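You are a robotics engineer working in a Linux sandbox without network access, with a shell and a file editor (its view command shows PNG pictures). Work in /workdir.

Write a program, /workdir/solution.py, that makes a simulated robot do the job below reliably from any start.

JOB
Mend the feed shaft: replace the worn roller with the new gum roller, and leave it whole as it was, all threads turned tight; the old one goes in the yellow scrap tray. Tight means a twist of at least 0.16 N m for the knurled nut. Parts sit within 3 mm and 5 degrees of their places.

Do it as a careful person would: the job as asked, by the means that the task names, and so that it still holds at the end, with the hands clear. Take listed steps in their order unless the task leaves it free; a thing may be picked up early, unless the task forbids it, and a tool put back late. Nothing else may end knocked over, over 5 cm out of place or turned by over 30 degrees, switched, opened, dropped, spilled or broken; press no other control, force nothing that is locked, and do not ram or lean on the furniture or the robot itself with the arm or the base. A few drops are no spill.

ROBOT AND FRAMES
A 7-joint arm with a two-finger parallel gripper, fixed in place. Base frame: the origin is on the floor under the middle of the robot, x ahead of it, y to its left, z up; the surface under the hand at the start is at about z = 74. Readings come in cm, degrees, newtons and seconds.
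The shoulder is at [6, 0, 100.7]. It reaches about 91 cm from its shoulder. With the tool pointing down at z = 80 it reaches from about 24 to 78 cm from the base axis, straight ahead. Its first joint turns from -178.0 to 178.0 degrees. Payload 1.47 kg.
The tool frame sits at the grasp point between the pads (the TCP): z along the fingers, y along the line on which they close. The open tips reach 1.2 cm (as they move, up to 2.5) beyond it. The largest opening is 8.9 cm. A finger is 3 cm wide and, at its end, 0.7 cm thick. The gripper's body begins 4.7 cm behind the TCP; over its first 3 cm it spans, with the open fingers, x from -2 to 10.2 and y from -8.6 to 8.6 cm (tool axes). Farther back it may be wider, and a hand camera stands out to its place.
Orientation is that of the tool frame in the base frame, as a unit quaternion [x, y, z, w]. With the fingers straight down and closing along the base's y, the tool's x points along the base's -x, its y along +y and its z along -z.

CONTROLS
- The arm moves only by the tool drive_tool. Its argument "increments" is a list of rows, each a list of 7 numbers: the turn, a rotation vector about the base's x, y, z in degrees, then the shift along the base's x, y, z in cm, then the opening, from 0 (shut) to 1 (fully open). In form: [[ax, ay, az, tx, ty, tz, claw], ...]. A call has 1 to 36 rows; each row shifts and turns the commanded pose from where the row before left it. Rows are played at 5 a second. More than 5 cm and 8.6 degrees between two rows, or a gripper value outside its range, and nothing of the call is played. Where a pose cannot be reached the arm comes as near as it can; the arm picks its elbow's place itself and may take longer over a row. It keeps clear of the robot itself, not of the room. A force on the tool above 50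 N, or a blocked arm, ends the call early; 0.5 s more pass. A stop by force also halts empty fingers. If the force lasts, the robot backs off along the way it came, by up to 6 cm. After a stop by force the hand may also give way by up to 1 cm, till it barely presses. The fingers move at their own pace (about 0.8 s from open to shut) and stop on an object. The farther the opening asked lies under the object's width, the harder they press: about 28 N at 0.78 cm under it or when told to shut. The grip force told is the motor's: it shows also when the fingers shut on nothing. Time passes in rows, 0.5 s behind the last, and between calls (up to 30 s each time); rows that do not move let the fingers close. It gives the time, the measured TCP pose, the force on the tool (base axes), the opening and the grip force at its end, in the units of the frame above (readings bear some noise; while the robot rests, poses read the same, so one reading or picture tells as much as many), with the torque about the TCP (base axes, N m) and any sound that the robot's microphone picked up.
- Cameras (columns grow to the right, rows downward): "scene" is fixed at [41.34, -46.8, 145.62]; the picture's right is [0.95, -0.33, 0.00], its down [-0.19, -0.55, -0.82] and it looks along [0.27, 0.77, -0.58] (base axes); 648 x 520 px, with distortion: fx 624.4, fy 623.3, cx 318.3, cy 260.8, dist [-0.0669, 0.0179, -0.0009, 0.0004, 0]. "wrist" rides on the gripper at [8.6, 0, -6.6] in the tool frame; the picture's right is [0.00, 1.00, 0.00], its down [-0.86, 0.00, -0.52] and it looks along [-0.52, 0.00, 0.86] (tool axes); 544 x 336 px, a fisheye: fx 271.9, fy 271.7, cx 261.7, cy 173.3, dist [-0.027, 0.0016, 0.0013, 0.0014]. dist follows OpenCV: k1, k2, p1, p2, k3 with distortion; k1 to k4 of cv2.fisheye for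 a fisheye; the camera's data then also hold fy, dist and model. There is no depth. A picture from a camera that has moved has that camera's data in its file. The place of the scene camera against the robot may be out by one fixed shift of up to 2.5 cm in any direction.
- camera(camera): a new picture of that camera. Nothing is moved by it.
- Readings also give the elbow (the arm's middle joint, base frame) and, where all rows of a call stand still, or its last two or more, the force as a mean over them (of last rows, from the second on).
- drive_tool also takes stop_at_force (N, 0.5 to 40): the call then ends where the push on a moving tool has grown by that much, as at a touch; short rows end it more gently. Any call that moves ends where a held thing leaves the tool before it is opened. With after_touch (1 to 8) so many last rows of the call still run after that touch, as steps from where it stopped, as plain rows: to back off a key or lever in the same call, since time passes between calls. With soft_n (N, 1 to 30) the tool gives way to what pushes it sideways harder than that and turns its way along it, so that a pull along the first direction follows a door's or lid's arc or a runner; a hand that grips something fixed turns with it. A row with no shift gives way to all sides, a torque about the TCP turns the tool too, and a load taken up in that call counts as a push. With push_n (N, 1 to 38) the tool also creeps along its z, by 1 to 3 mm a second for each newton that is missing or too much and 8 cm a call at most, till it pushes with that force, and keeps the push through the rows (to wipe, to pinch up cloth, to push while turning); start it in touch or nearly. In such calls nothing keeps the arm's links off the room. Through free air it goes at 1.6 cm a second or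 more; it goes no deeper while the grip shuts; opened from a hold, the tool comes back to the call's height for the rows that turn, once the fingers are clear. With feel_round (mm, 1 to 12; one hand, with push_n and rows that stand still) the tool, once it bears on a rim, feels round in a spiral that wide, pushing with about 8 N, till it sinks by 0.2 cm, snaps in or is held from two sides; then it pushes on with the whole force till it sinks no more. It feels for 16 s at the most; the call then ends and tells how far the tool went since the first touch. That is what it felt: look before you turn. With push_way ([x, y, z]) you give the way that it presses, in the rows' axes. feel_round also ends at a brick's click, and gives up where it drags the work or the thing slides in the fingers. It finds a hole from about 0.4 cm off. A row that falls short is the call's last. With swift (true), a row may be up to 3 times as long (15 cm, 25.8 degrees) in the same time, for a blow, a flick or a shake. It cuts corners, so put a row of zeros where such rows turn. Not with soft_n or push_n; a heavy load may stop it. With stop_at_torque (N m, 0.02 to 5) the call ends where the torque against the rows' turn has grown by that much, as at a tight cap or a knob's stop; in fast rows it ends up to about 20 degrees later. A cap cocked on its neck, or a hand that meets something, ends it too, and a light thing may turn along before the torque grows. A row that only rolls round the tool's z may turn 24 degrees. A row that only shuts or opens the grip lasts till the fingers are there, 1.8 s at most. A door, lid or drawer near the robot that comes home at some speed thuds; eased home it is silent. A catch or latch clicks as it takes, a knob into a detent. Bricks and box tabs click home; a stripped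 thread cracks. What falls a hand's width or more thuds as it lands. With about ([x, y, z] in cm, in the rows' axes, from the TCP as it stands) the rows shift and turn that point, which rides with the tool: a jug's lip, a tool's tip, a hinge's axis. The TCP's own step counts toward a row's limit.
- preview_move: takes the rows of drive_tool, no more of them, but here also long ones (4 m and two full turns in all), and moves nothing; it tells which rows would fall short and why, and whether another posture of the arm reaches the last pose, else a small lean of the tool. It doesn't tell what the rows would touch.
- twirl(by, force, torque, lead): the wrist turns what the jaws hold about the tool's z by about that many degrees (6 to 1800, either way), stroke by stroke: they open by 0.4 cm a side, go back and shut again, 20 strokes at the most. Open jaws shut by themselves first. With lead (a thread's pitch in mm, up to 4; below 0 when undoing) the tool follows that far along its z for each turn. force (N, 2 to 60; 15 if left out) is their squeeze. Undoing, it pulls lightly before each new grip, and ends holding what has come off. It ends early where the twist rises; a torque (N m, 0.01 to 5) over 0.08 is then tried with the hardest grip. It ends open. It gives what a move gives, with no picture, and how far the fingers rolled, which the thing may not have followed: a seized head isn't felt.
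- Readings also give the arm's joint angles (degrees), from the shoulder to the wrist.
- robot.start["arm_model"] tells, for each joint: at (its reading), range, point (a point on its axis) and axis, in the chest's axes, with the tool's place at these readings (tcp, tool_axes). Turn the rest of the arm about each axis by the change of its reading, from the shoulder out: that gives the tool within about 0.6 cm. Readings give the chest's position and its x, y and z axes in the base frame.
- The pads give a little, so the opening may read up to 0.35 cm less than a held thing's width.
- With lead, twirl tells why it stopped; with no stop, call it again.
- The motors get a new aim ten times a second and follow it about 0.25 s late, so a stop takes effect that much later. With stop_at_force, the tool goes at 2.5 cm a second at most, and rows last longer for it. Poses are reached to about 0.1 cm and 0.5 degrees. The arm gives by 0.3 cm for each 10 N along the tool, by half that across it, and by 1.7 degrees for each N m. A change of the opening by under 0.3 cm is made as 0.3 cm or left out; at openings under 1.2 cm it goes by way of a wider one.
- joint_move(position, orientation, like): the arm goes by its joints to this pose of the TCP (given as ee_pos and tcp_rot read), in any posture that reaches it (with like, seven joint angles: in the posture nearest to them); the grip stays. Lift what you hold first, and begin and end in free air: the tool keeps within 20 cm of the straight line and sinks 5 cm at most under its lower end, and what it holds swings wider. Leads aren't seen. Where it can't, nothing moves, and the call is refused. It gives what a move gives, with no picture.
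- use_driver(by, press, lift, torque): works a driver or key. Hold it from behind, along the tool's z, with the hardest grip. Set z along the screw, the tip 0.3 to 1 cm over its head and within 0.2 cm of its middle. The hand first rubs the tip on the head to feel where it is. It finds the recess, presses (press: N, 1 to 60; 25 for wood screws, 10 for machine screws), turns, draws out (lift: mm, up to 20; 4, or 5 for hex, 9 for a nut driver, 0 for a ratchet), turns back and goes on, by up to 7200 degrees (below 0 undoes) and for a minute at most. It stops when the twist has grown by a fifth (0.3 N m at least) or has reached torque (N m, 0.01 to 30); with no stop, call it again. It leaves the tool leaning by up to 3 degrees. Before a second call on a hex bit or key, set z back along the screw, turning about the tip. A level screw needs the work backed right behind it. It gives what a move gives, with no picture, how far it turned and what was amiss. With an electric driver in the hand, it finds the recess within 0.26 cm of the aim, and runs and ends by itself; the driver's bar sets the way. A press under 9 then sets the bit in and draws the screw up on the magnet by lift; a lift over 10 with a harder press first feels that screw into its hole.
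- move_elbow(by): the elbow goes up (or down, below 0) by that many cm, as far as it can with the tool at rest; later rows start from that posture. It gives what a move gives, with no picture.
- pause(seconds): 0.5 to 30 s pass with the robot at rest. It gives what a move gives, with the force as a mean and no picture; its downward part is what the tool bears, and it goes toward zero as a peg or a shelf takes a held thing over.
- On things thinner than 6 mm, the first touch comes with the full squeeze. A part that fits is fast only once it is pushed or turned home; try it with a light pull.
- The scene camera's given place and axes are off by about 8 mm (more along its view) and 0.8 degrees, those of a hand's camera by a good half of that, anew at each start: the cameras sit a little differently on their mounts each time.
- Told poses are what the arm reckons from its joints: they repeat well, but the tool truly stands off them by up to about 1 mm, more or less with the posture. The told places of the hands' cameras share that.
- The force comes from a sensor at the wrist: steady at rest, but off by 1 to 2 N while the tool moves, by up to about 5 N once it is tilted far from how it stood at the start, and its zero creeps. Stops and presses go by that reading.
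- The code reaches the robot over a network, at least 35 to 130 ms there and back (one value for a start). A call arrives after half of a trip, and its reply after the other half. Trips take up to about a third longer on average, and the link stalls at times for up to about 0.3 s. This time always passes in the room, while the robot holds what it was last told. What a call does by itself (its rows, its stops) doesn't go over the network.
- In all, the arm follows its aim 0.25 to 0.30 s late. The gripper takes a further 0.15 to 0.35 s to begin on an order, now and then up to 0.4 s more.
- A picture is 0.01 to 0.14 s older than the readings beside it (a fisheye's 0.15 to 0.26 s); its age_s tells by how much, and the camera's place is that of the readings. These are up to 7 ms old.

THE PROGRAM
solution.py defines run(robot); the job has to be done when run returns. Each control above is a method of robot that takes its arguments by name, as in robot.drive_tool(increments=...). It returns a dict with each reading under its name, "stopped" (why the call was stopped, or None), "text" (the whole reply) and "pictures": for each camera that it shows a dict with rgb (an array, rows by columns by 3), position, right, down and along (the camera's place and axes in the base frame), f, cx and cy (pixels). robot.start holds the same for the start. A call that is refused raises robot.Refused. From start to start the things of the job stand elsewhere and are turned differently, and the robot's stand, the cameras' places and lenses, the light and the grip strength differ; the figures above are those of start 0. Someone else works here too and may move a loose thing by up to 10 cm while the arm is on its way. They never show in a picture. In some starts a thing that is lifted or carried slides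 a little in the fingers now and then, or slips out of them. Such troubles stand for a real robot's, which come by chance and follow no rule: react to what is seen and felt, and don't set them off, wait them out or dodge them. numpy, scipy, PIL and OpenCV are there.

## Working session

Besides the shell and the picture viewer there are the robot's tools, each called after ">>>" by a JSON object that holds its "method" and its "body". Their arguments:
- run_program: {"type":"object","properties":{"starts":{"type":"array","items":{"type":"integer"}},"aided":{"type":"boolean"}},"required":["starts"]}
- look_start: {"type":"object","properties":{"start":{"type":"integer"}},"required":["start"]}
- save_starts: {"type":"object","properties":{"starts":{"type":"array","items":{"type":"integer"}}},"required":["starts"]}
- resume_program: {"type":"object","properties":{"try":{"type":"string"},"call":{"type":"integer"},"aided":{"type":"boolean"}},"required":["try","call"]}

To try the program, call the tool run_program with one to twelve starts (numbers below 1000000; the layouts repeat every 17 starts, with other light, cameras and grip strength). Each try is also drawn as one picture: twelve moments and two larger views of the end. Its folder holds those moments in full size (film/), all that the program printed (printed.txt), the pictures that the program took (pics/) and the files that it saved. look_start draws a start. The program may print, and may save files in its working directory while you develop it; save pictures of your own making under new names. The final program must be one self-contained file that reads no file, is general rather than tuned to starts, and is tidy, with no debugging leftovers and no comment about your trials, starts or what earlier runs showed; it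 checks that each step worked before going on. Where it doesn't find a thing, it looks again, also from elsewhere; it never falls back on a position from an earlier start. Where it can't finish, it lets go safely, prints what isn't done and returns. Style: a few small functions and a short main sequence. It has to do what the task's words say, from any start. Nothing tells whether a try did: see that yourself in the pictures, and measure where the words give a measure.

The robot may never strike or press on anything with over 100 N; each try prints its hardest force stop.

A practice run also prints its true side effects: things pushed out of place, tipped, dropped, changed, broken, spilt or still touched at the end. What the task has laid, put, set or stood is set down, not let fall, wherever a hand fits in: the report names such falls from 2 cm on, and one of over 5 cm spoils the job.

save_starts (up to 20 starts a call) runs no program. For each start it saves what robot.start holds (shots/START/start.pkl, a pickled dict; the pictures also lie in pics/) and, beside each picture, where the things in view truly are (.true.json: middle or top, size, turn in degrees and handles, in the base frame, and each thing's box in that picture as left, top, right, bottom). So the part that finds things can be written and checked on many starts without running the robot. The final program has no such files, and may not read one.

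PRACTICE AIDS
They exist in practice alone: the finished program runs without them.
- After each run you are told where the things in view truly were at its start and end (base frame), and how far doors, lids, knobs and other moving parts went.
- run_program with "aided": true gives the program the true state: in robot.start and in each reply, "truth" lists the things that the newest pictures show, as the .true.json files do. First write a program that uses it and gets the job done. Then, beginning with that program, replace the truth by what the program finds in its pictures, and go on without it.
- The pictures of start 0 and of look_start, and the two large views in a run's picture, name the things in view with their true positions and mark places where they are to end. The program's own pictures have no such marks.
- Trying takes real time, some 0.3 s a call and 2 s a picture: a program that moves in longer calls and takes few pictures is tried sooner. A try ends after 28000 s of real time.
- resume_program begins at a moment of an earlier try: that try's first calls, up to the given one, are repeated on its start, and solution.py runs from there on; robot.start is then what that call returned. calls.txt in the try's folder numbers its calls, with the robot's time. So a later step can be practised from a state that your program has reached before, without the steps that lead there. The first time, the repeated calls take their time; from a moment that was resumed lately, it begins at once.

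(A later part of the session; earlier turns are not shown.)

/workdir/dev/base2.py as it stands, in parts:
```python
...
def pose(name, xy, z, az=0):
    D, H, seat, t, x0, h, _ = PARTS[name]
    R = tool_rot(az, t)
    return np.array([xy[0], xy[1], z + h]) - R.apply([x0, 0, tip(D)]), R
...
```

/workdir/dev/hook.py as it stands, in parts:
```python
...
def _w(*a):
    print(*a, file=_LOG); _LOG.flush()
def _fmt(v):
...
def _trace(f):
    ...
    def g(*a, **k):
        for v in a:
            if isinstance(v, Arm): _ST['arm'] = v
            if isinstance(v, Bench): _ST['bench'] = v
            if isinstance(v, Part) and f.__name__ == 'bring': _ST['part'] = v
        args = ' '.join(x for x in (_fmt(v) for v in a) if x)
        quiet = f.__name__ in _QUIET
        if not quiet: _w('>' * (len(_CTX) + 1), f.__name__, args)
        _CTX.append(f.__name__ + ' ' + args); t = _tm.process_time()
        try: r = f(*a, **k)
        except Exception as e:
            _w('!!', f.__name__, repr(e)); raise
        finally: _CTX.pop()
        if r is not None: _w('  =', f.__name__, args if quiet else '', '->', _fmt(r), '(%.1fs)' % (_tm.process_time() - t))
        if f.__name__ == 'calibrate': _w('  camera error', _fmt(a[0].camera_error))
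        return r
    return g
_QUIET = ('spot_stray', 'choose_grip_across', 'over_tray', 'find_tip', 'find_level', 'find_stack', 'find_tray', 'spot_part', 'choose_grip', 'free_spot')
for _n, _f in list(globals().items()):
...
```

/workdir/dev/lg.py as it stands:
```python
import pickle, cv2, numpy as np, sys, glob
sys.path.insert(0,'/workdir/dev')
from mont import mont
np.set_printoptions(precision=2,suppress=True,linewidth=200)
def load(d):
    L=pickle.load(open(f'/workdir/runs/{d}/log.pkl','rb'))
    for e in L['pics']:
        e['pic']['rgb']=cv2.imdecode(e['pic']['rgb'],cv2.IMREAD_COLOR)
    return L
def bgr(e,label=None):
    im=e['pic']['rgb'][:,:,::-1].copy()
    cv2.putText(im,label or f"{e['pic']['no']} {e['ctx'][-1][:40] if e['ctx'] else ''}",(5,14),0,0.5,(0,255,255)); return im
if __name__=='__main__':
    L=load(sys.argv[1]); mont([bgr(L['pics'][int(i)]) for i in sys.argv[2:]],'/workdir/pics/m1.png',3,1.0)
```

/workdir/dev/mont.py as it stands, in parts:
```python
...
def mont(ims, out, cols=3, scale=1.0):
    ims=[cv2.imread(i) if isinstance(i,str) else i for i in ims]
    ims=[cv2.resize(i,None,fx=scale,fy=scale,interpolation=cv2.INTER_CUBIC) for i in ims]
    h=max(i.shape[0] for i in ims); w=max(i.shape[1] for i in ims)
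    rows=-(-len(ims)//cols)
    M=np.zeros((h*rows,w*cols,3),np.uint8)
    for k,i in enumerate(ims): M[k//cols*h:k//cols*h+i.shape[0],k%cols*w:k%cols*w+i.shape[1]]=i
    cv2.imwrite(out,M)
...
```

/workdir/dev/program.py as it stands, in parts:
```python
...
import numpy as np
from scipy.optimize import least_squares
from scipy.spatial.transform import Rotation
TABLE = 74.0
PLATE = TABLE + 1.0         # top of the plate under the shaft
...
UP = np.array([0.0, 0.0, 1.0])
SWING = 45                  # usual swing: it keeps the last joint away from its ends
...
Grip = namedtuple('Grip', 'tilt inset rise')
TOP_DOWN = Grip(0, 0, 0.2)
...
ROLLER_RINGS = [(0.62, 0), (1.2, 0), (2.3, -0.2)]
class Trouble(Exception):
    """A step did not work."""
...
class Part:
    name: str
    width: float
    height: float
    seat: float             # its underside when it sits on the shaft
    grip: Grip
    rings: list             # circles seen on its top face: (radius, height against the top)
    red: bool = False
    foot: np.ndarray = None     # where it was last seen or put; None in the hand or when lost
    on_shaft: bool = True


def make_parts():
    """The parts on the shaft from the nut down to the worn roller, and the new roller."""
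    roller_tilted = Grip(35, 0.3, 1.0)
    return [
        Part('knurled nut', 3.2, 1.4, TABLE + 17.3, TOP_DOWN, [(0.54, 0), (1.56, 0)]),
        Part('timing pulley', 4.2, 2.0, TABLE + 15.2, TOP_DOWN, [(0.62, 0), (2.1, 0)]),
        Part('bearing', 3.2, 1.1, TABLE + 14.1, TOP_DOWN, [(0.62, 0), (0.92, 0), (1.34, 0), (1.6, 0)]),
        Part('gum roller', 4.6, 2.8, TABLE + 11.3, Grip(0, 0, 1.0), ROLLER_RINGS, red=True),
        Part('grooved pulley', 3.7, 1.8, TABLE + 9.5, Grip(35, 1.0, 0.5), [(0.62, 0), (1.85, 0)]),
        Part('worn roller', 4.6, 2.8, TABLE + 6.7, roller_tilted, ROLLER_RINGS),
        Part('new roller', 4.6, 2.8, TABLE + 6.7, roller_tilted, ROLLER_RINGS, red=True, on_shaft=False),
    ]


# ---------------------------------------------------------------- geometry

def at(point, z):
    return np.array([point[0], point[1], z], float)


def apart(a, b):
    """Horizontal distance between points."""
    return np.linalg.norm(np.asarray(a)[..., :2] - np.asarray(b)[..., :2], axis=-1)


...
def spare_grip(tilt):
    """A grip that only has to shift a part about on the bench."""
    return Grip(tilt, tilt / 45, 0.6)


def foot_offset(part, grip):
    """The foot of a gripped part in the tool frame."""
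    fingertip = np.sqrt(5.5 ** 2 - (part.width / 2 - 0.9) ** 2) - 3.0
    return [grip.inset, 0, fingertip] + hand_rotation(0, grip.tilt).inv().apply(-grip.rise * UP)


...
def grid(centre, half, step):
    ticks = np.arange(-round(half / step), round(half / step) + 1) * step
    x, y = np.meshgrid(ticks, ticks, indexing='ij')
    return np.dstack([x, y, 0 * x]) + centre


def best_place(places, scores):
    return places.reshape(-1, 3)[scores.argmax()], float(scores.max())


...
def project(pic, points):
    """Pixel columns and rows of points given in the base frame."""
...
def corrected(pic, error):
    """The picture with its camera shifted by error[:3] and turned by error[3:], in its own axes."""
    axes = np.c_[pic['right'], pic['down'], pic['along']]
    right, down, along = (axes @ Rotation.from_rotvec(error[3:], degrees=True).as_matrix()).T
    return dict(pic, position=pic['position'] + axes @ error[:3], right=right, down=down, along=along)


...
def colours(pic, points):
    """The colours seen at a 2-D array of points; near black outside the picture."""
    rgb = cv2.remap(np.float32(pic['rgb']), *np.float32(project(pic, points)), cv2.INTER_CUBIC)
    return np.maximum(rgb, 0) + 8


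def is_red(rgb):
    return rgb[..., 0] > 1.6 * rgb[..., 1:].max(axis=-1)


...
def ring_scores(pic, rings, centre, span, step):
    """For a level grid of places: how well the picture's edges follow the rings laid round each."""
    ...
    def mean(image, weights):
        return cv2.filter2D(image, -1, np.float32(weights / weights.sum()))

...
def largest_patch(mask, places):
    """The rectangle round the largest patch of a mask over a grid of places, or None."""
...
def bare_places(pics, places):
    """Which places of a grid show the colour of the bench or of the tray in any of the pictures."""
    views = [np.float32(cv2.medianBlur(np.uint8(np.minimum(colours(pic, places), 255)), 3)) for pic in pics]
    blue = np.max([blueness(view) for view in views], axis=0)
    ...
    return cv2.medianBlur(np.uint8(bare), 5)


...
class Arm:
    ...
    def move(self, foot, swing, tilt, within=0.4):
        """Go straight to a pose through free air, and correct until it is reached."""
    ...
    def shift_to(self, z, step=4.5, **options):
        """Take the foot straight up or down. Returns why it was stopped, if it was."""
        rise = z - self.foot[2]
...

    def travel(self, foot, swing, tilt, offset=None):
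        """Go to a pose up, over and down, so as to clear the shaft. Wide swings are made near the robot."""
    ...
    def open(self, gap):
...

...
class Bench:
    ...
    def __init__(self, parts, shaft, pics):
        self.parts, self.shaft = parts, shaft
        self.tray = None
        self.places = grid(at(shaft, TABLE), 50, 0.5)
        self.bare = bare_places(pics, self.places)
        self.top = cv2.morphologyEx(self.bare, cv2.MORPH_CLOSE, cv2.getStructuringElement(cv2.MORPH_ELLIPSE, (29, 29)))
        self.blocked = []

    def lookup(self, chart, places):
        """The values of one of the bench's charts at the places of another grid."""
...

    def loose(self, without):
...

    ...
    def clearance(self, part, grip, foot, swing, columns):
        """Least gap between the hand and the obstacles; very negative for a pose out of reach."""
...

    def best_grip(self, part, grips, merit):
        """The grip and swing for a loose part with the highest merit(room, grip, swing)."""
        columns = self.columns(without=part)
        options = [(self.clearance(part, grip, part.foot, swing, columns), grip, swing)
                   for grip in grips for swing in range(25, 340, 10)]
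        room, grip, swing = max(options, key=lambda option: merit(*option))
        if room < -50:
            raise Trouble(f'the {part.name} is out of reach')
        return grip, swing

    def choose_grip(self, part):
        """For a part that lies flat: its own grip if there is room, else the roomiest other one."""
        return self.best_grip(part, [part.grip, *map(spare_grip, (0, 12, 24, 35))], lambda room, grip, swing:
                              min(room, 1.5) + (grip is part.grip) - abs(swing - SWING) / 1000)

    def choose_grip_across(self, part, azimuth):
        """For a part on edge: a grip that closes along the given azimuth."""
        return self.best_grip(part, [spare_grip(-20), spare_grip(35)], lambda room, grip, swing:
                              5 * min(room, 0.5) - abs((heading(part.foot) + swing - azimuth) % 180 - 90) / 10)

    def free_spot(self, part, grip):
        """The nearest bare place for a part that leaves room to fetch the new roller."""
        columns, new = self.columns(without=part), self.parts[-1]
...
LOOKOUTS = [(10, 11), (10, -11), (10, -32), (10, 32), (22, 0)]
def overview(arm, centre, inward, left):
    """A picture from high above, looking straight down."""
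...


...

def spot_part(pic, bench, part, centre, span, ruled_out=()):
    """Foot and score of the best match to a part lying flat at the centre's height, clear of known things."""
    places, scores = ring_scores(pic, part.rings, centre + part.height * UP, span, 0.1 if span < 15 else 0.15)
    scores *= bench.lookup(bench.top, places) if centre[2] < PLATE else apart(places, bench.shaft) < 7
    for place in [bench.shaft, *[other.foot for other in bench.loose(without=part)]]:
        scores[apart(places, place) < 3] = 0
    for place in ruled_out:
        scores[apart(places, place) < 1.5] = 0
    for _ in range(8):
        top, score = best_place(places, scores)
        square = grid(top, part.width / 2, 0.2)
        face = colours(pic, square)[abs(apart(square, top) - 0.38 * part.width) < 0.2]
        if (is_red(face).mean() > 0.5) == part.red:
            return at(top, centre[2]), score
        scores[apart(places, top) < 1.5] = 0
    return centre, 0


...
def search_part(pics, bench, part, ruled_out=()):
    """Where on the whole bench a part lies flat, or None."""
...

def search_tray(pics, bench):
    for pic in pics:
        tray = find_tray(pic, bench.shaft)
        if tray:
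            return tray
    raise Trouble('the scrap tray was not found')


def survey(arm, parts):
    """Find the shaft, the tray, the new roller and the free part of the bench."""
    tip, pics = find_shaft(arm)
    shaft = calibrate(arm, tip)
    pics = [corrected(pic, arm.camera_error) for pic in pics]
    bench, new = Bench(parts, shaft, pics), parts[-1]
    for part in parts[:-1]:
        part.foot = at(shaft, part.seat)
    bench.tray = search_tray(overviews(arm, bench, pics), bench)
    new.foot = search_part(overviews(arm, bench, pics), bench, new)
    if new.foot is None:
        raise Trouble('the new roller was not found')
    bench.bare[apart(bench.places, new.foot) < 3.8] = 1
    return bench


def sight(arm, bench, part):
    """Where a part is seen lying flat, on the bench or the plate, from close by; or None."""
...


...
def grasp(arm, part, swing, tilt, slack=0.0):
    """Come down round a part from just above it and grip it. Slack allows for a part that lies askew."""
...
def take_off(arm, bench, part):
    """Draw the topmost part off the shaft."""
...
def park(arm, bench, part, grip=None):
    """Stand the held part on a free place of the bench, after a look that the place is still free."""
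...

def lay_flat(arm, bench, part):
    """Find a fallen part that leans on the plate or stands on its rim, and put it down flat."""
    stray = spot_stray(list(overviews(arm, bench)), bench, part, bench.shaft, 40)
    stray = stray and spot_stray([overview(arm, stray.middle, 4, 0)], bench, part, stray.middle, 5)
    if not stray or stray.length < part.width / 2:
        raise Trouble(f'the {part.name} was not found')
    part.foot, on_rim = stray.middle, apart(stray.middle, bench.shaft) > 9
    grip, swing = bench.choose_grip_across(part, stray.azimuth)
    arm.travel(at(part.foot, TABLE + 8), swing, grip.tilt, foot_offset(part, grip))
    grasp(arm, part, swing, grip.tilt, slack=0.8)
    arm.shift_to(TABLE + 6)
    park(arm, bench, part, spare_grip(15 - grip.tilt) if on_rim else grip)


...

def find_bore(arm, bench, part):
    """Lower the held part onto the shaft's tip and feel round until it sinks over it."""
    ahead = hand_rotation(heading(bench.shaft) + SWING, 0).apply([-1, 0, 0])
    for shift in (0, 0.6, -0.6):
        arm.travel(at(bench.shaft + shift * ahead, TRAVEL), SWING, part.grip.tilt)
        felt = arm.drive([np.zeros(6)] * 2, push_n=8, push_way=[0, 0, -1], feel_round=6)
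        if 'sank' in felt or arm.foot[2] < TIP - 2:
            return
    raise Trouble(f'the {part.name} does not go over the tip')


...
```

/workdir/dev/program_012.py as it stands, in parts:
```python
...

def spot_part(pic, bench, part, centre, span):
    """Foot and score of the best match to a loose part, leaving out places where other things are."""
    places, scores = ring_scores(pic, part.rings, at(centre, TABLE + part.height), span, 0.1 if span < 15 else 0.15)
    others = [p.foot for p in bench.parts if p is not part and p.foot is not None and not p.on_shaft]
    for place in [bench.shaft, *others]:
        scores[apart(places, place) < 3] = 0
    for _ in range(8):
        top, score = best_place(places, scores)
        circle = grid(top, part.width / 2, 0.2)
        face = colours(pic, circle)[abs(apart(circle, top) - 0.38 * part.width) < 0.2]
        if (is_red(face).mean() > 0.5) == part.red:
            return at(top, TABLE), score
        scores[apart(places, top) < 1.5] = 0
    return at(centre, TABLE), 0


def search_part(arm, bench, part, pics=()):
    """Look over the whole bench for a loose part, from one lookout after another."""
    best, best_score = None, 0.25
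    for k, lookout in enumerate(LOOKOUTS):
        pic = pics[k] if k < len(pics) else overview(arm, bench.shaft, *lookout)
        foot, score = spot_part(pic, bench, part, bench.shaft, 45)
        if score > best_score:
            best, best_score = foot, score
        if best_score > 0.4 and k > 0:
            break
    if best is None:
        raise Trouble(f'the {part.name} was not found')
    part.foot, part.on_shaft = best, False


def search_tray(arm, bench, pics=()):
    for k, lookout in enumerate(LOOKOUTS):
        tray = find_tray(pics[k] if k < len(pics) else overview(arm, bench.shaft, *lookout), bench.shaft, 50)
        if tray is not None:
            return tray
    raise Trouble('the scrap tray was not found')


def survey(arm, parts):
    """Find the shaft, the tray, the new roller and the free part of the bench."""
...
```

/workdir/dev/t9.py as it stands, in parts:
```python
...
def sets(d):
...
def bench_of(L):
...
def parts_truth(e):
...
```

View /workdir/pics/m1.png

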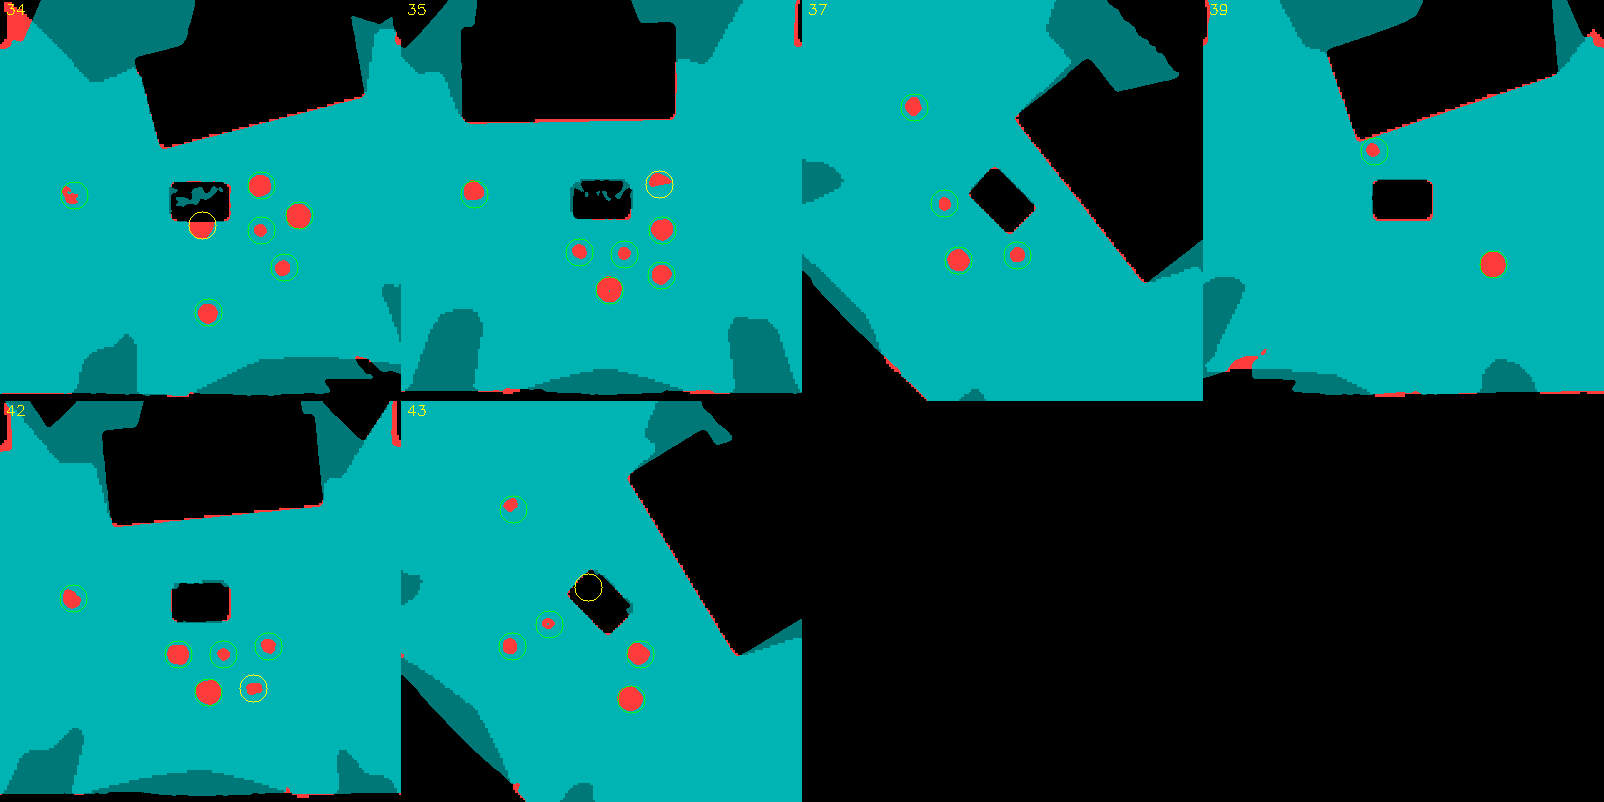

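```bash
cd /workdir; cp dev/program.py dev/program_017.py; python3 - <<'E'
import re
s=open('dev/program.py').read()
s=s.replace("from scipy.optimize import least_squares","from scipy.optimize import least_squares, linear_sum_assignment")
a=s.index("def spot_part("); b=s.index("def search_tray(")
s=s[:a]+'''def spot_part(pic, bench, part, centre, span):
    """Foot and score of the best match to a part lying flat at the centre's height, clear of known things."""
    places, scores = ring_scores(pic, part.rings, centre + part.height * UP, span, 0.1 if span < 15 else 0.15)
    scores *= bench.lookup(bench.top, places) if centre[2] < PLATE else apart(places, bench.shaft) < 7
    for place in [bench.shaft, *[other.foot for other in bench.loose(without=part)]]:
        scores[apart(places, place) < 3] = 0
    for _ in range(8):
        top, score = best_place(places, scores)
        square = grid(top, part.width / 2, 0.2)
        face = colours(pic, square)[abs(apart(square, top) - 0.38 * part.width) < 0.2]
        if (is_red(face).mean() > 0.5) == part.red:
            return at(top, centre[2]), score
        scores[apart(places, top) < 1.5] = 0
    return centre, 0


def covered(pics, bench, places):
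    """Which places of a grid were bare at first and are now hidden in all the pictures."""
    was_bare = bench.lookup(cv2.erode(bench.bare, np.ones((3, 3))), places)
    return np.uint8(was_bare & (bare_places(pics, places) == 0) & (apart(places, bench.shaft) < 35))


def lumps(pics, bench):
    """Middle and radius of each thing that has come to lie on the bench, in whatever pose."""
    places = grid(at(bench.shaft, TABLE + 1), 35, 0.2)
    depth = cv2.distanceTransform(covered(pics, bench, places), cv2.DIST_L2, 5) * 0.2
    while depth.max() > 0.3:
        place, radius = best_place(places, depth)
        depth[apart(places, place) < radius + 1.3] = 0
        yield at(place, TABLE), radius


def likeness(pics, part, place, radius):
    """How well a lump fits a part: by its rings, its size, its colour and the part's last known place."""
    top = place + part.height * UP
    rings = np.mean(sorted(ring_scores(pic, part.rings, top, 0.8, 0.1)[1].max() for pic in pics)[-3:])
    red = np.median([is_red(colours(pic, grid(top, 1.6, 0.2))).mean() for pic in pics]) > 0.15
    way = 0 if part.foot is None else min(apart(place, part.foot), 10)
    return rings - 0.15 * abs(radius + 0.3 - part.width / 2) - (red != part.red) - 0.02 * way


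def overviews(arm, bench, taken=()):
    """Pictures from one lookout after another, beginning with those already taken."""
    yield from taken
    for lookout in LOOKOUTS[len(taken):]:
        yield overview(arm, bench.shaft, *lookout)


def take_stock(arm, bench):
    """Look the bench over and note afresh where each loose part is. One that is not on it may be on the plate."""
    pics = list(overviews(arm, bench))
    parts, found = [part for part in bench.parts if not part.on_shaft], list(lumps(pics, bench))
    fits = np.reshape([likeness(pics, part, *lump) for part in parts for lump in found], (len(parts), -1))
    pairs = dict(zip(*linear_sum_assignment(fits, maximize=True)))
    for row, part in enumerate(parts):
        if row in pairs and fits[row, pairs[row]] > -0.5:
            part.foot = found[pairs[row]][0]
        else:
            matches = [spot_part(pic, bench, part, at(bench.shaft, PLATE), 7) for pic in pics]
            part.foot = max(matches, key=lambda match: match[1])[0]


def search_roller(pics, bench, roller):
    """Where on the whole bench the new roller stands."""
    best, best_score = None, 0.28
    for count, pic in enumerate(pics, 1):
        foot, score = spot_part(pic, bench, roller, at(bench.shaft, TABLE), 45)
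        if score > best_score:
            best, best_score = foot, score
        if best_score > 0.38 and count > 1:
            break
    if best is None:
        raise Trouble(f'the {roller.name} was not found')
    return best


'''+s[b:]
s=s.replace('''    new.foot = search_part(overviews(arm, bench, pics), bench, new)
    if new.foot is None:
        raise Trouble('the new roller was not found')
''','''    new.foot = search_roller(overviews(arm, bench, pics), bench, new)
''')
open('dev/program.py','w').write(s)
E
cat > dev/t10.py <<'E'
import sys,glob,os,time; sys.path.insert(0,'/workdir/dev')
from t9 import *
np.set_printoptions(precision=2,suppress=True)
from scipy.optimize import linear_sum_assignment
KEY={'knurled nut':'nut','timing pulley':'timing','bearing':'bearing','gum roller':'gum','grooved pulley':'grooved','worn roller':'worn','new roller':'gum'}
for d in sorted(os.path.basename(x) for x in glob.glob('/workdir/runs/017_*')):
    L,S=sets(d); seen=set()
    if not S: continue
    b,err=bench_of(L)
    for es in S:
        tr={}
        for e in es:
            for n,c,t in parts_truth(e): tr[(n,tuple(c))]=t
        key=tuple(sorted(tr))
        if key in seen: continue
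        seen.add(key)
        pics=[P.corrected(e['pic'],err) for e in es]
        t0=time.time(); found=list(P.lumps(pics,b))
        free=list(b.parts); parts=[]; truth=[]
        for (n,c),t in tr.items():
            p=next(p for p in free if KEY[p.name] in n); free.remove(p); parts.append(p); truth.append((c,t)); p.foot=None
        fits=np.array([[P.likeness(pics,p,*l) for l in found] for p in parts])
        pairs=dict(zip(*linear_sum_assignment(fits,maximize=True)))
        print(d,es[0]['pic']['no'],'lumps',len(found),np.array([r for _,r in found]),'%.1fs'%(time.time()-t0))
        for i,p in enumerate(parts):
            j=pairs.get(i)
            if j is None: print('   ',p.name,'NONE',truth[i]); continue
            miss=P.apart(found[j][0],truth[i][0]); other=np.delete(fits[i],j)
            print('    %-14s tilt %3d miss %.1f r %.1f fit %.2f next %.2f'%(p.name,truth[i][1],miss,found[j][1],fits[i,j],other.max() if len(other) else -9), '<<<' if miss>1 else '')
E
python3 dev/t10.py
```

```text
017_start34 21 lumps 9 [2.4  2.04 1.92 1.4  1.16 1.08 1.08 0.84 0.4 ] 1.7s
    gum roller     tilt  26 miss 19.5 r 2.4 fit 0.45 next 0.23 <<<
    grooved pulley tilt   0 miss 0.3 r 1.9 fit 0.35 next 0.29 
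    new roller     tilt   0 miss 20.6 r 1.1 fit 0.23 next 0.45 <<<
    bearing        tilt   0 miss 0.3 r 1.4 fit 0.40 next 0.24 
    timing pulley  tilt   0 miss 0.4 r 2.0 fit 0.52 next 0.35 
    knurled nut    tilt   0 miss 0.2 r 1.2 fit 0.43 next 0.41 
    worn roller    tilt   0 miss 0.5 r 1.1 fit 0.39 next 0.28 
017_start35 18 lumps 7 [2.4  2.04 1.84 1.76 1.32 1.32 1.12] 1.3s
    gum roller     tilt  90 miss 23.3 r 2.4 fit 0.50 next 0.01 <<<
    grooved pulley tilt   0 miss 0.2 r 1.8 fit 0.53 next 0.33 
    new roller     tilt   0 miss 24.2 r 1.3 fit 0.01 next 0.50 <<<
    bearing        tilt   0 miss 0.2 r 1.3 fit 0.33 next 0.32 
    timing pulley  tilt   0 miss 0.3 r 2.0 fit 0.50 next 0.43 
    knurled nut    tilt   0 miss 0.2 r 1.1 fit 0.47 next 0.38 
    worn roller    tilt   0 miss 0.7 r 1.8 fit 0.50 next 0.25 
017_start37 18 lumps 7 [2.4  2.28 2.12 1.96 1.4  1.28 0.8 ] 1.4s
    gum roller     tilt  26 miss 0.2 r 2.4 fit 0.38 next -0.56 
    grooved pulley tilt   0 miss 0.1 r 2.0 fit 0.55 next 0.32 
    new roller     tilt   0 miss 0.3 r 2.3 fit -0.65 next 0.38 
    bearing        tilt   0 miss 0.3 r 1.4 fit 0.36 next 0.34 
    timing pulley  tilt   0 miss 0.1 r 2.1 fit 0.49 next 0.45 
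    knurled nut    tilt  17 miss 20.5 r 1.3 fit 0.43 next 0.39 <<<
    worn roller    tilt   0 miss 19.8 r 0.8 fit -0.06 next 0.44 <<<
017_start37 43 lumps 6 [2.4  2.12 1.52 1.44 1.28 1.2 ] 1.0s
    grooved pulley tilt  90 miss 0.5 r 1.2 fit 0.14 next 0.38 
    gum roller     tilt   0 miss 0.2 r 2.4 fit -0.65 next -0.53 
    bearing        tilt   0 miss 0.2 r 1.4 fit 0.34 next 0.33 
    timing pulley  tilt   0 miss 0.1 r 2.1 fit 0.50 next 0.42 
    knurled nut    tilt   0 miss 0.3 r 1.3 fit 0.47 next 0.41 
    worn roller    tilt   0 miss 0.4 r 1.5 fit 0.47 next 0.35 
017_start37 66 lumps 4 [2.04 1.4  1.32 1.16] 0.5s
    bearing        tilt 180 miss 0.2 r 1.4 fit 0.36 next 0.34 
    timing pulley  tilt   0 miss 0.1 r 2.0 fit 0.51 next 0.37 
    knurled nut    tilt   0 miss 0.1 r 1.2 fit 0.45 next 0.43 
    worn roller    tilt   0 miss 0.6 r 1.3 fit 0.42 next 0.27 
017_start37 91 lumps 5 [2.16 1.44 1.28 1.   0.6 ] 0.6s
    bearing        tilt 180 miss 0.1 r 1.4 fit 0.38 next 0.29 
    timing pulley  tilt   0 miss 0.2 r 2.2 fit 0.46 next 0.22 
    knurled nut    tilt   0 miss 0.3 r 1.3 fit 0.50 next 0.40 
    worn roller    tilt   0 miss 0.9 r 1.0 fit 0.39 next 0.24 
017_start37 104 lumps 4 [2.12 1.52 1.52 1.28] 0.4s
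    bearing        tilt 180 miss 0.2 r 1.5 fit 0.35 next 0.31 
    timing pulley  tilt   0 miss 0.2 r 2.1 fit 0.48 next 0.41 
    knurled nut    tilt   0 miss 0.3 r 1.3 fit 0.50 next 0.39 
    worn roller    tilt   0 miss 0.4 r 1.5 fit 0.46 next 0.24 
017_start37 123 lumps 4 [2.12 1.52 1.32 1.28] 0.6s
    bearing        tilt 180 miss 0.1 r 1.5 fit 0.36 next 0.35 
    timing pulley  tilt   0 miss 0.2 r 2.1 fit 0.47 next 0.38 
    knurled nut    tilt   0 miss 0.3 r 1.3 fit 0.48 next 0.43 
    worn roller    tilt   0 miss 0.6 r 1.3 fit 0.45 next 0.23 
017_start37 148 lumps 4 [2.12 1.44 1.2  1.12] 0.5s
    bearing        tilt 180 miss 0.2 r 1.4 fit 0.36 next 0.35 
    timing pulley  tilt   0 miss 0.1 r 2.1 fit 0.49 next 0.34 
    knurled nut    tilt   0 miss 0.3 r 1.2 fit 0.48 next 0.41 
    worn roller    tilt   0 miss 0.7 r 1.1 fit 0.41 next 0.23 
017_start37 179 lumps 4 [2.12 1.52 1.44 1.28] 0.5s
    bearing        tilt 180 miss 0.1 r 1.4 fit 0.36 next 0.30 
    timing pulley  tilt   0 miss 0.1 r 2.1 fit 0.48 next 0.40 
    knurled nut    tilt   0 miss 0.1 r 1.3 fit 0.47 next 0.40 
    worn roller    tilt   0 miss 0.4 r 1.5 fit 0.47 next 0.24 
017_start39 9 lumps 2 [2.48 1.28] 0.2s
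    gum roller     tilt   0 miss 0.1 r 2.5 fit 0.39 next -0.96 
    knurled nut    tilt   0 miss 0.3 r 1.3 fit 0.25 next -0.78 
017_start42 21 lumps 6 [2.4  2.04 1.56 1.44 1.24 1.16] 1.4s
    grooved pulley tilt  90 miss 0.6 r 1.2 fit 0.08 next 0.36 
    gum roller     tilt   0 miss 0.3 r 2.4 fit 0.48 next -0.54 
    bearing        tilt   0 miss 0.3 r 1.4 fit 0.37 next 0.33 
    timing pulley  tilt   0 miss 0.2 r 2.0 fit 0.54 next 0.40 
    knurled nut    tilt   0 miss 0.3 r 1.2 fit 0.45 next 0.39 
    worn roller    tilt   0 miss 0.5 r 1.6 fit 0.46 next 0.27 
017_start43 18 lumps 8 [2.32 1.96 1.88 1.4  1.32 1.16 1.08 0.44] 2.2s
    gum roller     tilt  90 miss 13.5 r 2.3 fit 0.53 next 0.02 <<<
    grooved pulley tilt   0 miss 0.3 r 1.9 fit 0.55 next 0.34 
    new roller     tilt   0 miss 14.8 r 1.3 fit 0.02 next 0.53 <<<
    bearing        tilt   0 miss 0.5 r 1.4 fit 0.30 next 0.38 
    timing pulley  tilt   0 miss 0.5 r 2.0 fit 0.56 next 0.45 
    knurled nut    tilt   0 miss 0.2 r 1.1 fit 0.49 next 0.44 
    worn roller    tilt   0 miss 0.9 r 1.2 fit 0.42 next 0.27 
017_start43 46 lumps 5 [2.4  1.96 1.52 1.24 1.12] 1.2s
    grooved pulley NONE ((46.1, -40.4, 76.9), 46)
    gum roller     tilt   0 miss 0.4 r 2.4 fit 0.52 next -0.58 
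    bearing        tilt   0 miss 0.3 r 1.5 fit 0.29 next 0.37 
    timing pulley  tilt   0 miss 0.3 r 2.0 fit 0.54 next 0.34 
    knurled nut    tilt   0 miss 0.2 r 1.1 fit 0.52 next 0.43 
    worn roller    tilt   0 miss 1.0 r 1.2 fit 0.42 next 0.27 
```

```bash
cd /workdir; cat > dev/t11.py <<'E'
import sys,glob,os,time,collections; sys.path.insert(0,'/workdir/dev')
from t9 import *
KEY={'nut':0,'timing':1,'bearing':2,'gum':3,'grooved':4,'worn':5}
parts=P.make_parts(); R=collections.defaultdict(list); B=collections.defaultdict(list)
for d in sorted(os.path.basename(x) for x in glob.glob('/workdir/runs/01[27]_*')):
    L=load(d); err=L['pics'][9]['err']; r0=collections.defaultdict(list)
    for e in L['pics']:
        if not e['truth'] or not e['ctx'] or not (e['ctx'][-1].startswith('overview') or e['ctx'][-1].startswith('sight')): continue
        kind=e['ctx'][-1][:5]
        pic=P.corrected(e['pic'],err)
        for n,c,t in parts_truth(e):
            if t not in (0,180): continue
            k=next(k for k in KEY if k in n); p=parts[KEY[k]]
            top=np.array([c[0],c[1],c[2]+p.height/2])
            u,v=P.project(pic,top)
            if not (60<u<480 and 25<v<185): continue
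            sq=P.grid(top,4,0.2); col=P.colours(pic,sq); rr=P.apart(sq,top)
            face=col[abs(rr-0.38*p.width)<0.2]
            r0[k,kind].append(np.median(face[:,0]/face[:,1:].max(1)))
            B[k,kind].append(np.log(np.percentile(col[rr<1.3].mean(1),75)/np.median(col[rr>3].mean(1))))
    for k in r0: R[k].append((round(float(np.min(r0[k])),2),round(float(np.median(r0[k])),2),round(float(np.max(r0[k])),2)))
for k in sorted(R):
    a=np.array(R[k]); print(k,'ratio min',np.sort(a[:,0])[:4],'med',np.sort(a[:,1])[[0,-1]],'max',np.sort(a[:,2])[-3:],'bright',np.percentile(B[k],[0,5,50,95,100]))
E
python3 dev/t11.py
```

```text
('bearing', 'overv') ratio min [0.91 1.   1.01 1.02] med [0.91 1.07] max [1.05 1.06 1.08] bright [-0.43 -0.31 -0.22 -0.06 -0.03]
('bearing', 'sight') ratio min [0.95 0.97 0.99 0.99] med [0.97 1.1 ] max [1.08 1.1  1.11] bright [-0.38 -0.24 -0.1   0.33  0.59]
('grooved', 'overv') ratio min [0.91 1.01 1.01 1.01] med [0.91 1.04] max [1.02 1.02 1.04] bright [0.75 0.75 0.86 0.96 0.96]
('grooved', 'sight') ratio min [0.97 0.98 0.99 1.  ] med [0.97 1.04] max [1.03 1.04 1.05] bright [0.42 0.6  0.85 1.04 1.12]
('gum', 'overv') ratio min [1.78 1.88 1.88 1.92] med [2.11 2.47] max [2.51 2.52 2.54] bright [0.13 0.14 0.3  0.57 0.7 ]
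('gum', 'sight') ratio min [1.09 1.13 1.23 1.42] med [1.18 2.44] max [2.49 2.5  2.61] bright [0.18 0.29 0.71 0.92 1.43]
('nut', 'overv') ratio min [0.81 0.87 0.97 0.97] med [0.82 1.03] max [1.03 1.04 1.05] bright [-1.16 -1.07 -0.92 -0.75 -0.44]
('nut', 'sight') ratio min [0.85 0.88 0.92 0.95] med [0.93 1.09] max [1.07 1.1  1.1 ] bright [-1.08 -1.04 -0.79 -0.33  0.02]
('timing', 'overv') ratio min [0.92 1.01 1.02 1.02] med [0.92 1.05] max [1.03 1.04 1.06] bright [0.27 0.3  0.49 0.75 0.86]
('timing', 'sight') ratio min [0.95 0.97 0.98 0.99] med [0.96 1.06] max [1.06 1.06 2.69] bright [-0.33  0.31  0.59  0.84  1.02]
('worn', 'overv') ratio min [1.04 1.1  1.13 1.15] med [1.06 1.25] max [1.25 1.28 1.32] bright [0.21 0.31 0.44 0.72 0.93]
('worn', 'sight') ratio min [1.08 1.1  1.12 1.13] med [1.12 1.34] max [1.26 1.33 1.35] bright [0.17 0.32 0.99 1.39 1.41]
```

```bash
cd /workdir; cat > dev/t12.py <<'E'
import sys,glob,os,time,collections; sys.path.insert(0,'/workdir/dev')
from t9 import *
p=P.make_parts()[3]; ims=[]
for d in sorted(os.path.basename(x) for x in glob.glob('/workdir/runs/01[0127]_*')):
    try: L=load(d); err=L['pics'][9]['err']
    except Exception: continue
    for e in L['pics']:
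        if not e['truth'] or not e['ctx'] or not (e['ctx'][-1].startswith('overview') or e['ctx'][-1].startswith('sight')): continue
        pic=P.corrected(e['pic'],err)
        for n,c,t in parts_truth(e):
            if t not in (0,180) or 'gum' not in n: continue
            top=np.array([c[0],c[1],c[2]+p.height/2])
            u,v=P.project(pic,top)
            if not (60<u<480 and 25<v<200): continue
            sq=P.grid(top,4,0.05); col=P.colours(pic,sq); rr=P.apart(sq,top)
            face=col[abs(rr-0.38*p.width)<0.2]
            r=np.median(face[:,0]/face[:,1:].max(1))
            if r<1.8 or (d=='017_start37' and e['pic']['no'] in (18,19,20,21,22)):
                im=np.clip(col-8,0,255).astype(np.uint8)[:,:,::-1].copy()
                cv2.putText(im,f"{d[1:3]}_{d[9:]} {e['pic']['no']} {r:.2f}",(2,12),0,0.45,(0,255,255)); cv2.putText(im,e['ctx'][-1][:20],(2,155),0,0.45,(0,255,255)); ims.append(im)
print(len(ims)); mont(ims[:30],'/workdir/pics/m1.png',10,1.0)
E
python3 dev/t12.py
```

```text
48
```

View /workdir/pics/m1.png

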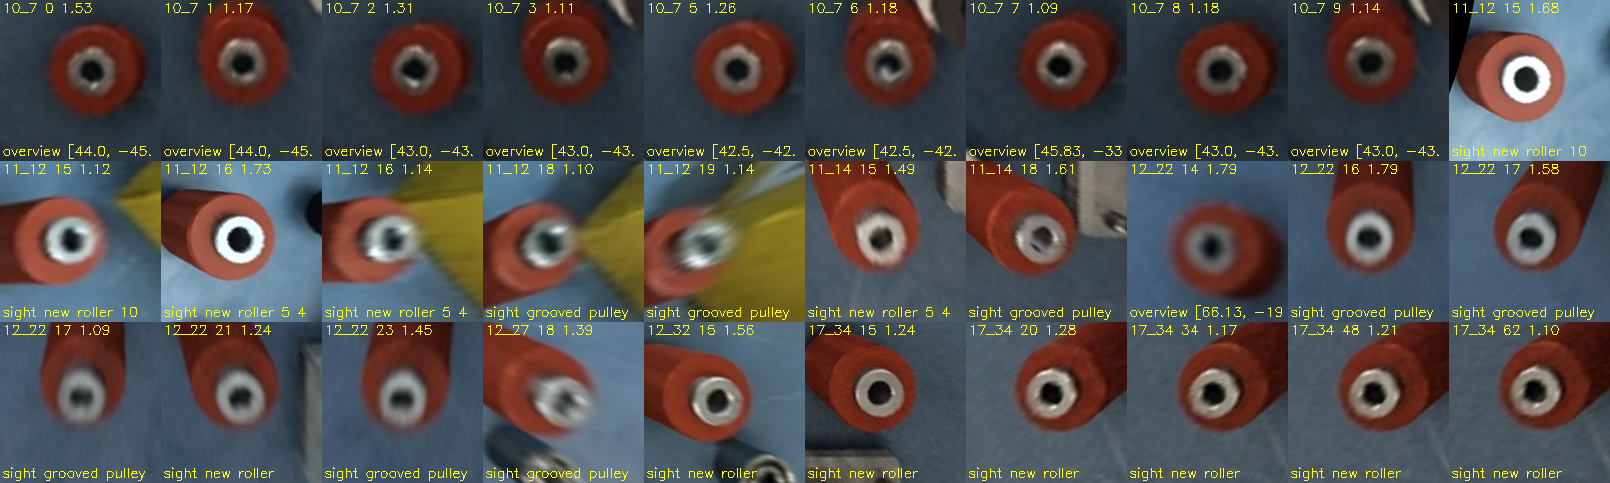

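```bash
cd /workdir; python3 - <<'E'
s=open('dev/program.py').read()
def rep(a,b,n=1):
    global s
    assert s.count(a)==n,(a,s.count(a)); s=s.replace(a,b)
rep('''    red: bool = False
''','''    shade: float            # brightness of its middle against the bench, as a logarithm
    red: bool = False
''')
a=s.index("    roller_tilted = Grip"); b=s.index("# ---------------------------------------------------------------- geometry")
s=s[:a]+'''    upright, tilted = Grip(0, 0, 1.0), Grip(35, 0.3, 1.0)
    return [
        Part('knurled nut', 3.2, 1.4, TABLE + 17.3, TOP_DOWN, [(0.54, 0), (1.56, 0)], -0.9),
        Part('timing pulley', 4.2, 2.0, TABLE + 15.2, TOP_DOWN, [(0.62, 0), (2.1, 0)], 0.5),
        Part('bearing', 3.2, 1.1, TABLE + 14.1, TOP_DOWN, [(0.62, 0), (0.92, 0), (1.34, 0), (1.6, 0)], -0.2),
        Part('gum roller', 4.6, 2.8, TABLE + 11.3, upright, ROLLER_RINGS, 0.3, red=True),
        Part('grooved pulley', 3.7, 1.8, TABLE + 9.5, Grip(35, 1.0, 0.5), [(0.62, 0), (1.85, 0)], 0.85),
        Part('worn roller', 4.6, 2.8, TABLE + 6.7, tilted, ROLLER_RINGS, 0.4),
        Part('new roller', 4.6, 2.8, TABLE + 6.7, tilted, ROLLER_RINGS, 0.3, red=True, on_shaft=False),
    ]


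'''+s[b:]
rep('''def is_red(rgb):
    return rgb[..., 0] > 1.6 * rgb[..., 1:].max(axis=-1)
''','''def is_red(rgb, ratio=1.6):
    return rgb[..., 0] > ratio * rgb[..., 1:].max(axis=-1)
''')
rep("if (is_red(face).mean() > 0.5) == part.red:","if (is_red(face, 1.5).mean() > 0.5) == part.red:")
a=s.index("def likeness("); b=s.index("def overviews(")
s=s[:a]+'''def likeness(pics, part, place, radius):
    """How well a lump fits a part: by rings, size, shade and colour, and by the part's last known place."""
    top = place + part.height * UP
    rings = np.mean(sorted(ring_scores(pic, part.rings, top, 0.8, 0.1)[1].max() for pic in pics)[-3:])
    square = grid(top, 4, 0.2)
    view, out = np.median([colours(pic, square) for pic in pics], axis=0), apart(square, top)
    shade = np.log(np.percentile(view[out < 1.3].mean(axis=1), 75) / np.median(view[out > 3].mean(axis=1)))
    red = is_red(view[out < 2.3], 1.5).mean() > 0.2
    way = 0 if part.foot is None else min(apart(place, part.foot), 10)
    return (rings - 0.1 * abs(radius + 0.3 - part.width / 2) - 0.2 * abs(shade - part.shade)
            - 0.5 * (red != part.red) - 0.02 * way)


'''+s[b:]
a=s.index("def take_stock("); b=s.index("def search_roller(")
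s=s[:a]+'''def take_stock(arm, bench, lost):
    """Look the bench over and note afresh where each loose part is. The lost one may also be on the plate."""
    pics = list(overviews(arm, bench))
    parts, found = [part for part in bench.parts if not part.on_shaft], list(lumps(pics, bench))
    lost.foot = None
    fits = np.reshape([likeness(pics, part, *lump) for part in parts for lump in found], (len(parts), -1))
    for row, column in zip(*linear_sum_assignment(fits, maximize=True)):
        if fits[row, column] > -0.4:
            parts[row].foot = found[column][0]
    if lost.foot is None:
        matches = [spot_part(pic, bench, lost, at(bench.shaft, PLATE), 7) for pic in pics]
        lost.foot, score = max(matches, key=lambda match: match[1])
        if score < 0.25:
            lost.foot = None
            raise Trouble(f'the {lost.name} was not found')


'''+s[b:]
# grip choice
rep('''        self.blocked = []
''','''        self.blocked = []   # parking places that turned out to be taken
        self.tried = []     # (place, tilt, swing) of the approaches made since the last good grip
''')
a=s.index("    def best_grip("); b=s.index("    def choose_grip_across(")
s=s[:a]+'''    def best_grip(self, part, grips, merit):
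        """The grip and swing for a loose part with the highest merit(room, grip, swing); fresh ones first."""
        columns = self.columns(without=part)
        options = [(self.clearance(part, grip, part.foot, swing, columns), grip, swing)
                   for grip in grips for swing in range(25, 340, 10)]
        room, grip, swing = max(options, key=lambda option: merit(*option) - 1.5 * self.tries(part, *option[1:]))
        if room < -50:
            raise Trouble(f'the {part.name} is out of reach')
        return grip, swing

    def tries(self, part, grip, swing):
        return sum(apart(place, part.foot) < 2 and tilt == grip.tilt and abs(old_swing - swing) < 25
                   for place, tilt, old_swing in self.tried)

    def choose_grip(self, part):
        """For a part that lies flat: its own grip if it is off the plate and there is room, else the roomiest."""
        spares = [spare_grip(tilt) for tilt in (0, 12, 24, 35)]
        grips = spares + [part.grip] * bool(apart(part.foot, self.shaft) > 9)
        return self.best_grip(part, grips, lambda room, grip, swing:
                              min(room, 1.5) + (grip is part.grip and room > 0.3) - abs(swing - SWING) / 1000)

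'''+s[b:]
a=s.index("def lay_flat("); b=s.index("def find_bore(")
s=s[:a]+'''def approach(arm, bench, part, grip, swing):
    """Bring the hand over a loose part."""
    bench.tried.append((part.foot, grip.tilt, swing))
    arm.travel(at(part.foot, TABLE + part.height + 10), swing, grip.tilt, foot_offset(part, grip))


def pick_up(arm, bench, part, grip, swing, slack=0.0):
    grasp(arm, part, swing, grip.tilt, slack)
    bench.tried.clear()
    arm.shift_to(TABLE + 6)


def lay_flat(arm, bench, part, place):
    """Put down flat a fallen part that leans on the plate or stands on its rim."""
    places = grid(at(place, TABLE + 1.5), 4, 0.1)
    hidden = covered([overview(arm, place, 4, 0)], bench, places)
    for other in bench.loose(without=part):
        hidden[apart(places, other.foot) < other.width / 2 + 0.5] = 0
    lump = largest_patch(hidden, places)
    if not lump or lump.length < part.width / 2:
        raise Trouble(f'the {part.name} is not where it seemed to be')
    part.foot, on_rim = lump.middle, apart(lump.middle, bench.shaft) > 9
    grip, swing = bench.choose_grip_across(part, lump.azimuth)
    approach(arm, bench, part, grip, swing)
    pick_up(arm, bench, part, grip, swing, slack=0.8)
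    park(arm, bench, part, spare_grip(15 - grip.tilt) if on_rim else grip)


def close_in(arm, bench, part):
    """Follow a loose part until two looks agree that it lies flat in one place. Returns grip and swing, or None."""
    for _ in range(3):
        grip, swing = bench.choose_grip(part)
        approach(arm, bench, part, grip, swing)
        far = sight(arm, bench, part)
        if far is None:
            break
        expected, part.foot = part.foot, far
        if apart(far, expected) < 1.5:
            arm.move(far + (part.height + 5) * UP, swing, grip.tilt)
            near = sight(arm, bench, part)
            if near is not None and apart(near, far) < 0.5:
                part.foot = (near + far) / 2
                return grip, swing
    return None


def fetch(arm, bench, part):
    """Get the part into the hand with its own grip, from the shaft or from the bench."""
    if part.on_shaft:
        return take_off(arm, bench, part)
    for _ in range(4):
        choice = part.foot is not None and close_in(arm, bench, part)
        if not choice:
            take_stock(arm, bench, part)
            place, choice = part.foot, close_in(arm, bench, part)
        if not choice:
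            lay_flat(arm, bench, part, place)
            continue
        pick_up(arm, bench, part, *choice)
        if choice[0] is part.grip:
            return
        park(arm, bench, part, choice[0])
    raise Trouble(f'there is no room to grip the {part.name}')


'''+s[b:]
open('dev/program.py','w').write(s)
h=open('dev/hook.py').read()
h=h.replace("'spot_stray', ","").replace("if r is not None: _w(","if f.__name__ == 'take_stock': _w('  stock', [(p.name, _fmt(p.foot)) for p in a[1].parts if not p.on_shaft])\n        if r is not None: _w(")
open('dev/hook.py','w').write(h)
E
python3 dev/t10.py | awk '/lumps/{print; next} /tilt +(0|180) /&&!/<<</{m=$(NF-2)-$NF; n++; if(m<0.1) print; next} {print}' | cut -c1-100
```

```text
017_start34 21 lumps 9 [2.4  2.04 1.92 1.4  1.16 1.08 1.08 0.84 0.4 ] 2.6s
    gum roller     tilt  26 miss 19.5 r 2.4 fit 0.46 next 0.21 <<<
    grooved pulley tilt   0 miss 0.3 r 1.9 fit 0.09 next 0.25 
    new roller     tilt   0 miss 20.6 r 1.1 fit 0.21 next 0.46 <<<
017_start35 18 lumps 7 [2.4  2.04 1.84 1.76 1.32 1.32 1.12] 1.6s
    gum roller     tilt  90 miss 23.3 r 2.4 fit 0.45 next -0.03 <<<
    new roller     tilt   0 miss 24.2 r 1.3 fit -0.03 next 0.45 <<<
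    bearing        tilt   0 miss 0.2 r 1.3 fit 0.32 next 0.25 
    timing pulley  tilt   0 miss 0.3 r 2.0 fit 0.49 next 0.40 
017_start37 18 lumps 7 [2.4  2.28 2.12 1.96 1.4  1.28 0.8 ] 1.6s
    gum roller     tilt  26 miss 0.2 r 2.4 fit 0.36 next -0.04 
    new roller     tilt   0 miss 0.3 r 2.3 fit -0.19 next 0.36 
    bearing        tilt   0 miss 0.3 r 1.4 fit 0.36 next 0.28 
    knurled nut    tilt  17 miss 0.5 r 0.8 fit 0.25 next 0.27 
017_start37 43 lumps 6 [2.4  2.12 1.52 1.44 1.28 1.2 ] 1.2s
    grooved pulley tilt  90 miss 0.5 r 1.2 fit 0.12 next 0.25 
    gum roller     tilt   0 miss 0.2 r 2.4 fit -0.19 next -0.03 
    bearing        tilt   0 miss 0.2 r 1.4 fit 0.31 next 0.28 
017_start37 66 lumps 4 [2.04 1.4  1.32 1.16] 0.6s
    bearing        tilt 180 miss 0.2 r 1.4 fit 0.36 next 0.30 
017_start37 91 lumps 5 [2.16 1.44 1.28 1.   0.6 ] 0.6s
017_start37 104 lumps 4 [2.12 1.52 1.52 1.28] 0.6s
    bearing        tilt 180 miss 0.2 r 1.5 fit 0.35 next 0.27 
017_start37 123 lumps 4 [2.12 1.52 1.32 1.28] 0.5s
    bearing        tilt 180 miss 0.1 r 1.5 fit 0.36 next 0.31 
017_start37 148 lumps 4 [2.12 1.44 1.2  1.12] 0.6s
    bearing        tilt 180 miss 0.2 r 1.4 fit 0.36 next 0.30 
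017_start37 179 lumps 4 [2.12 1.52 1.44 1.28] 0.6s
    bearing        tilt 180 miss 0.1 r 1.4 fit 0.37 next 0.27 
017_start39 9 lumps 2 [2.48 1.28] 0.2s
017_start42 21 lumps 6 [2.4  2.04 1.56 1.44 1.24 1.16] 1.4s
    grooved pulley tilt  90 miss 0.6 r 1.2 fit 0.05 next 0.27 
    bearing        tilt   0 miss 0.3 r 1.4 fit 0.36 next 0.29 
017_start43 18 lumps 8 [2.32 1.96 1.88 1.4  1.32 1.16 1.08 0.44] 2.1s
    gum roller     tilt  90 miss 13.5 r 2.3 fit 0.54 next -0.04 <<<
    new roller     tilt   0 miss 14.8 r 1.3 fit -0.04 next 0.54 <<<
    bearing        tilt   0 miss 0.5 r 1.4 fit 0.28 next 0.36 
017_start43 46 lumps 5 [2.4  1.96 1.52 1.24 1.12] 1.1s
    grooved pulley NONE ((46.1, -40.4, 76.9), 46)
    bearing        tilt   0 miss 0.3 r 1.5 fit 0.29 next 0.34 
```

```bash
cd /workdir; cat > dev/t13.py <<'E'
import sys; sys.path.insert(0,'/workdir/dev')
from t9 import *
ims=[]
for d,k,key in (('017_start37',1,'gum'),('017_start34',0,'grooved')):
    L,S=sets(d); b,err=bench_of(L); es=S[k] if d[-2:]!='37' else next(s for s in S if s[0]['pic']['no']==43)
    c=[c for n,c,t in parts_truth(es[0]) if key in n][0]
    vs=[]
    for e in es:
        col=P.colours(P.corrected(e['pic'],err),P.grid(np.array([c[0],c[1],2*c[2]-74]),4,0.05)); vs.append(col)
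    for col in vs+[np.median(vs,axis=0)]:
        im=np.clip(col-8,0,255).astype(np.uint8)[:,:,::-1].copy(); cv2.putText(im,str(col[80,45].round()),(2,12),0,0.45,(0,255,255)); ims.append(im)
mont(ims,'/workdir/pics/m1.png',6,1.0)
E
python3 dev/t13.py
```

```text
(no output)
```

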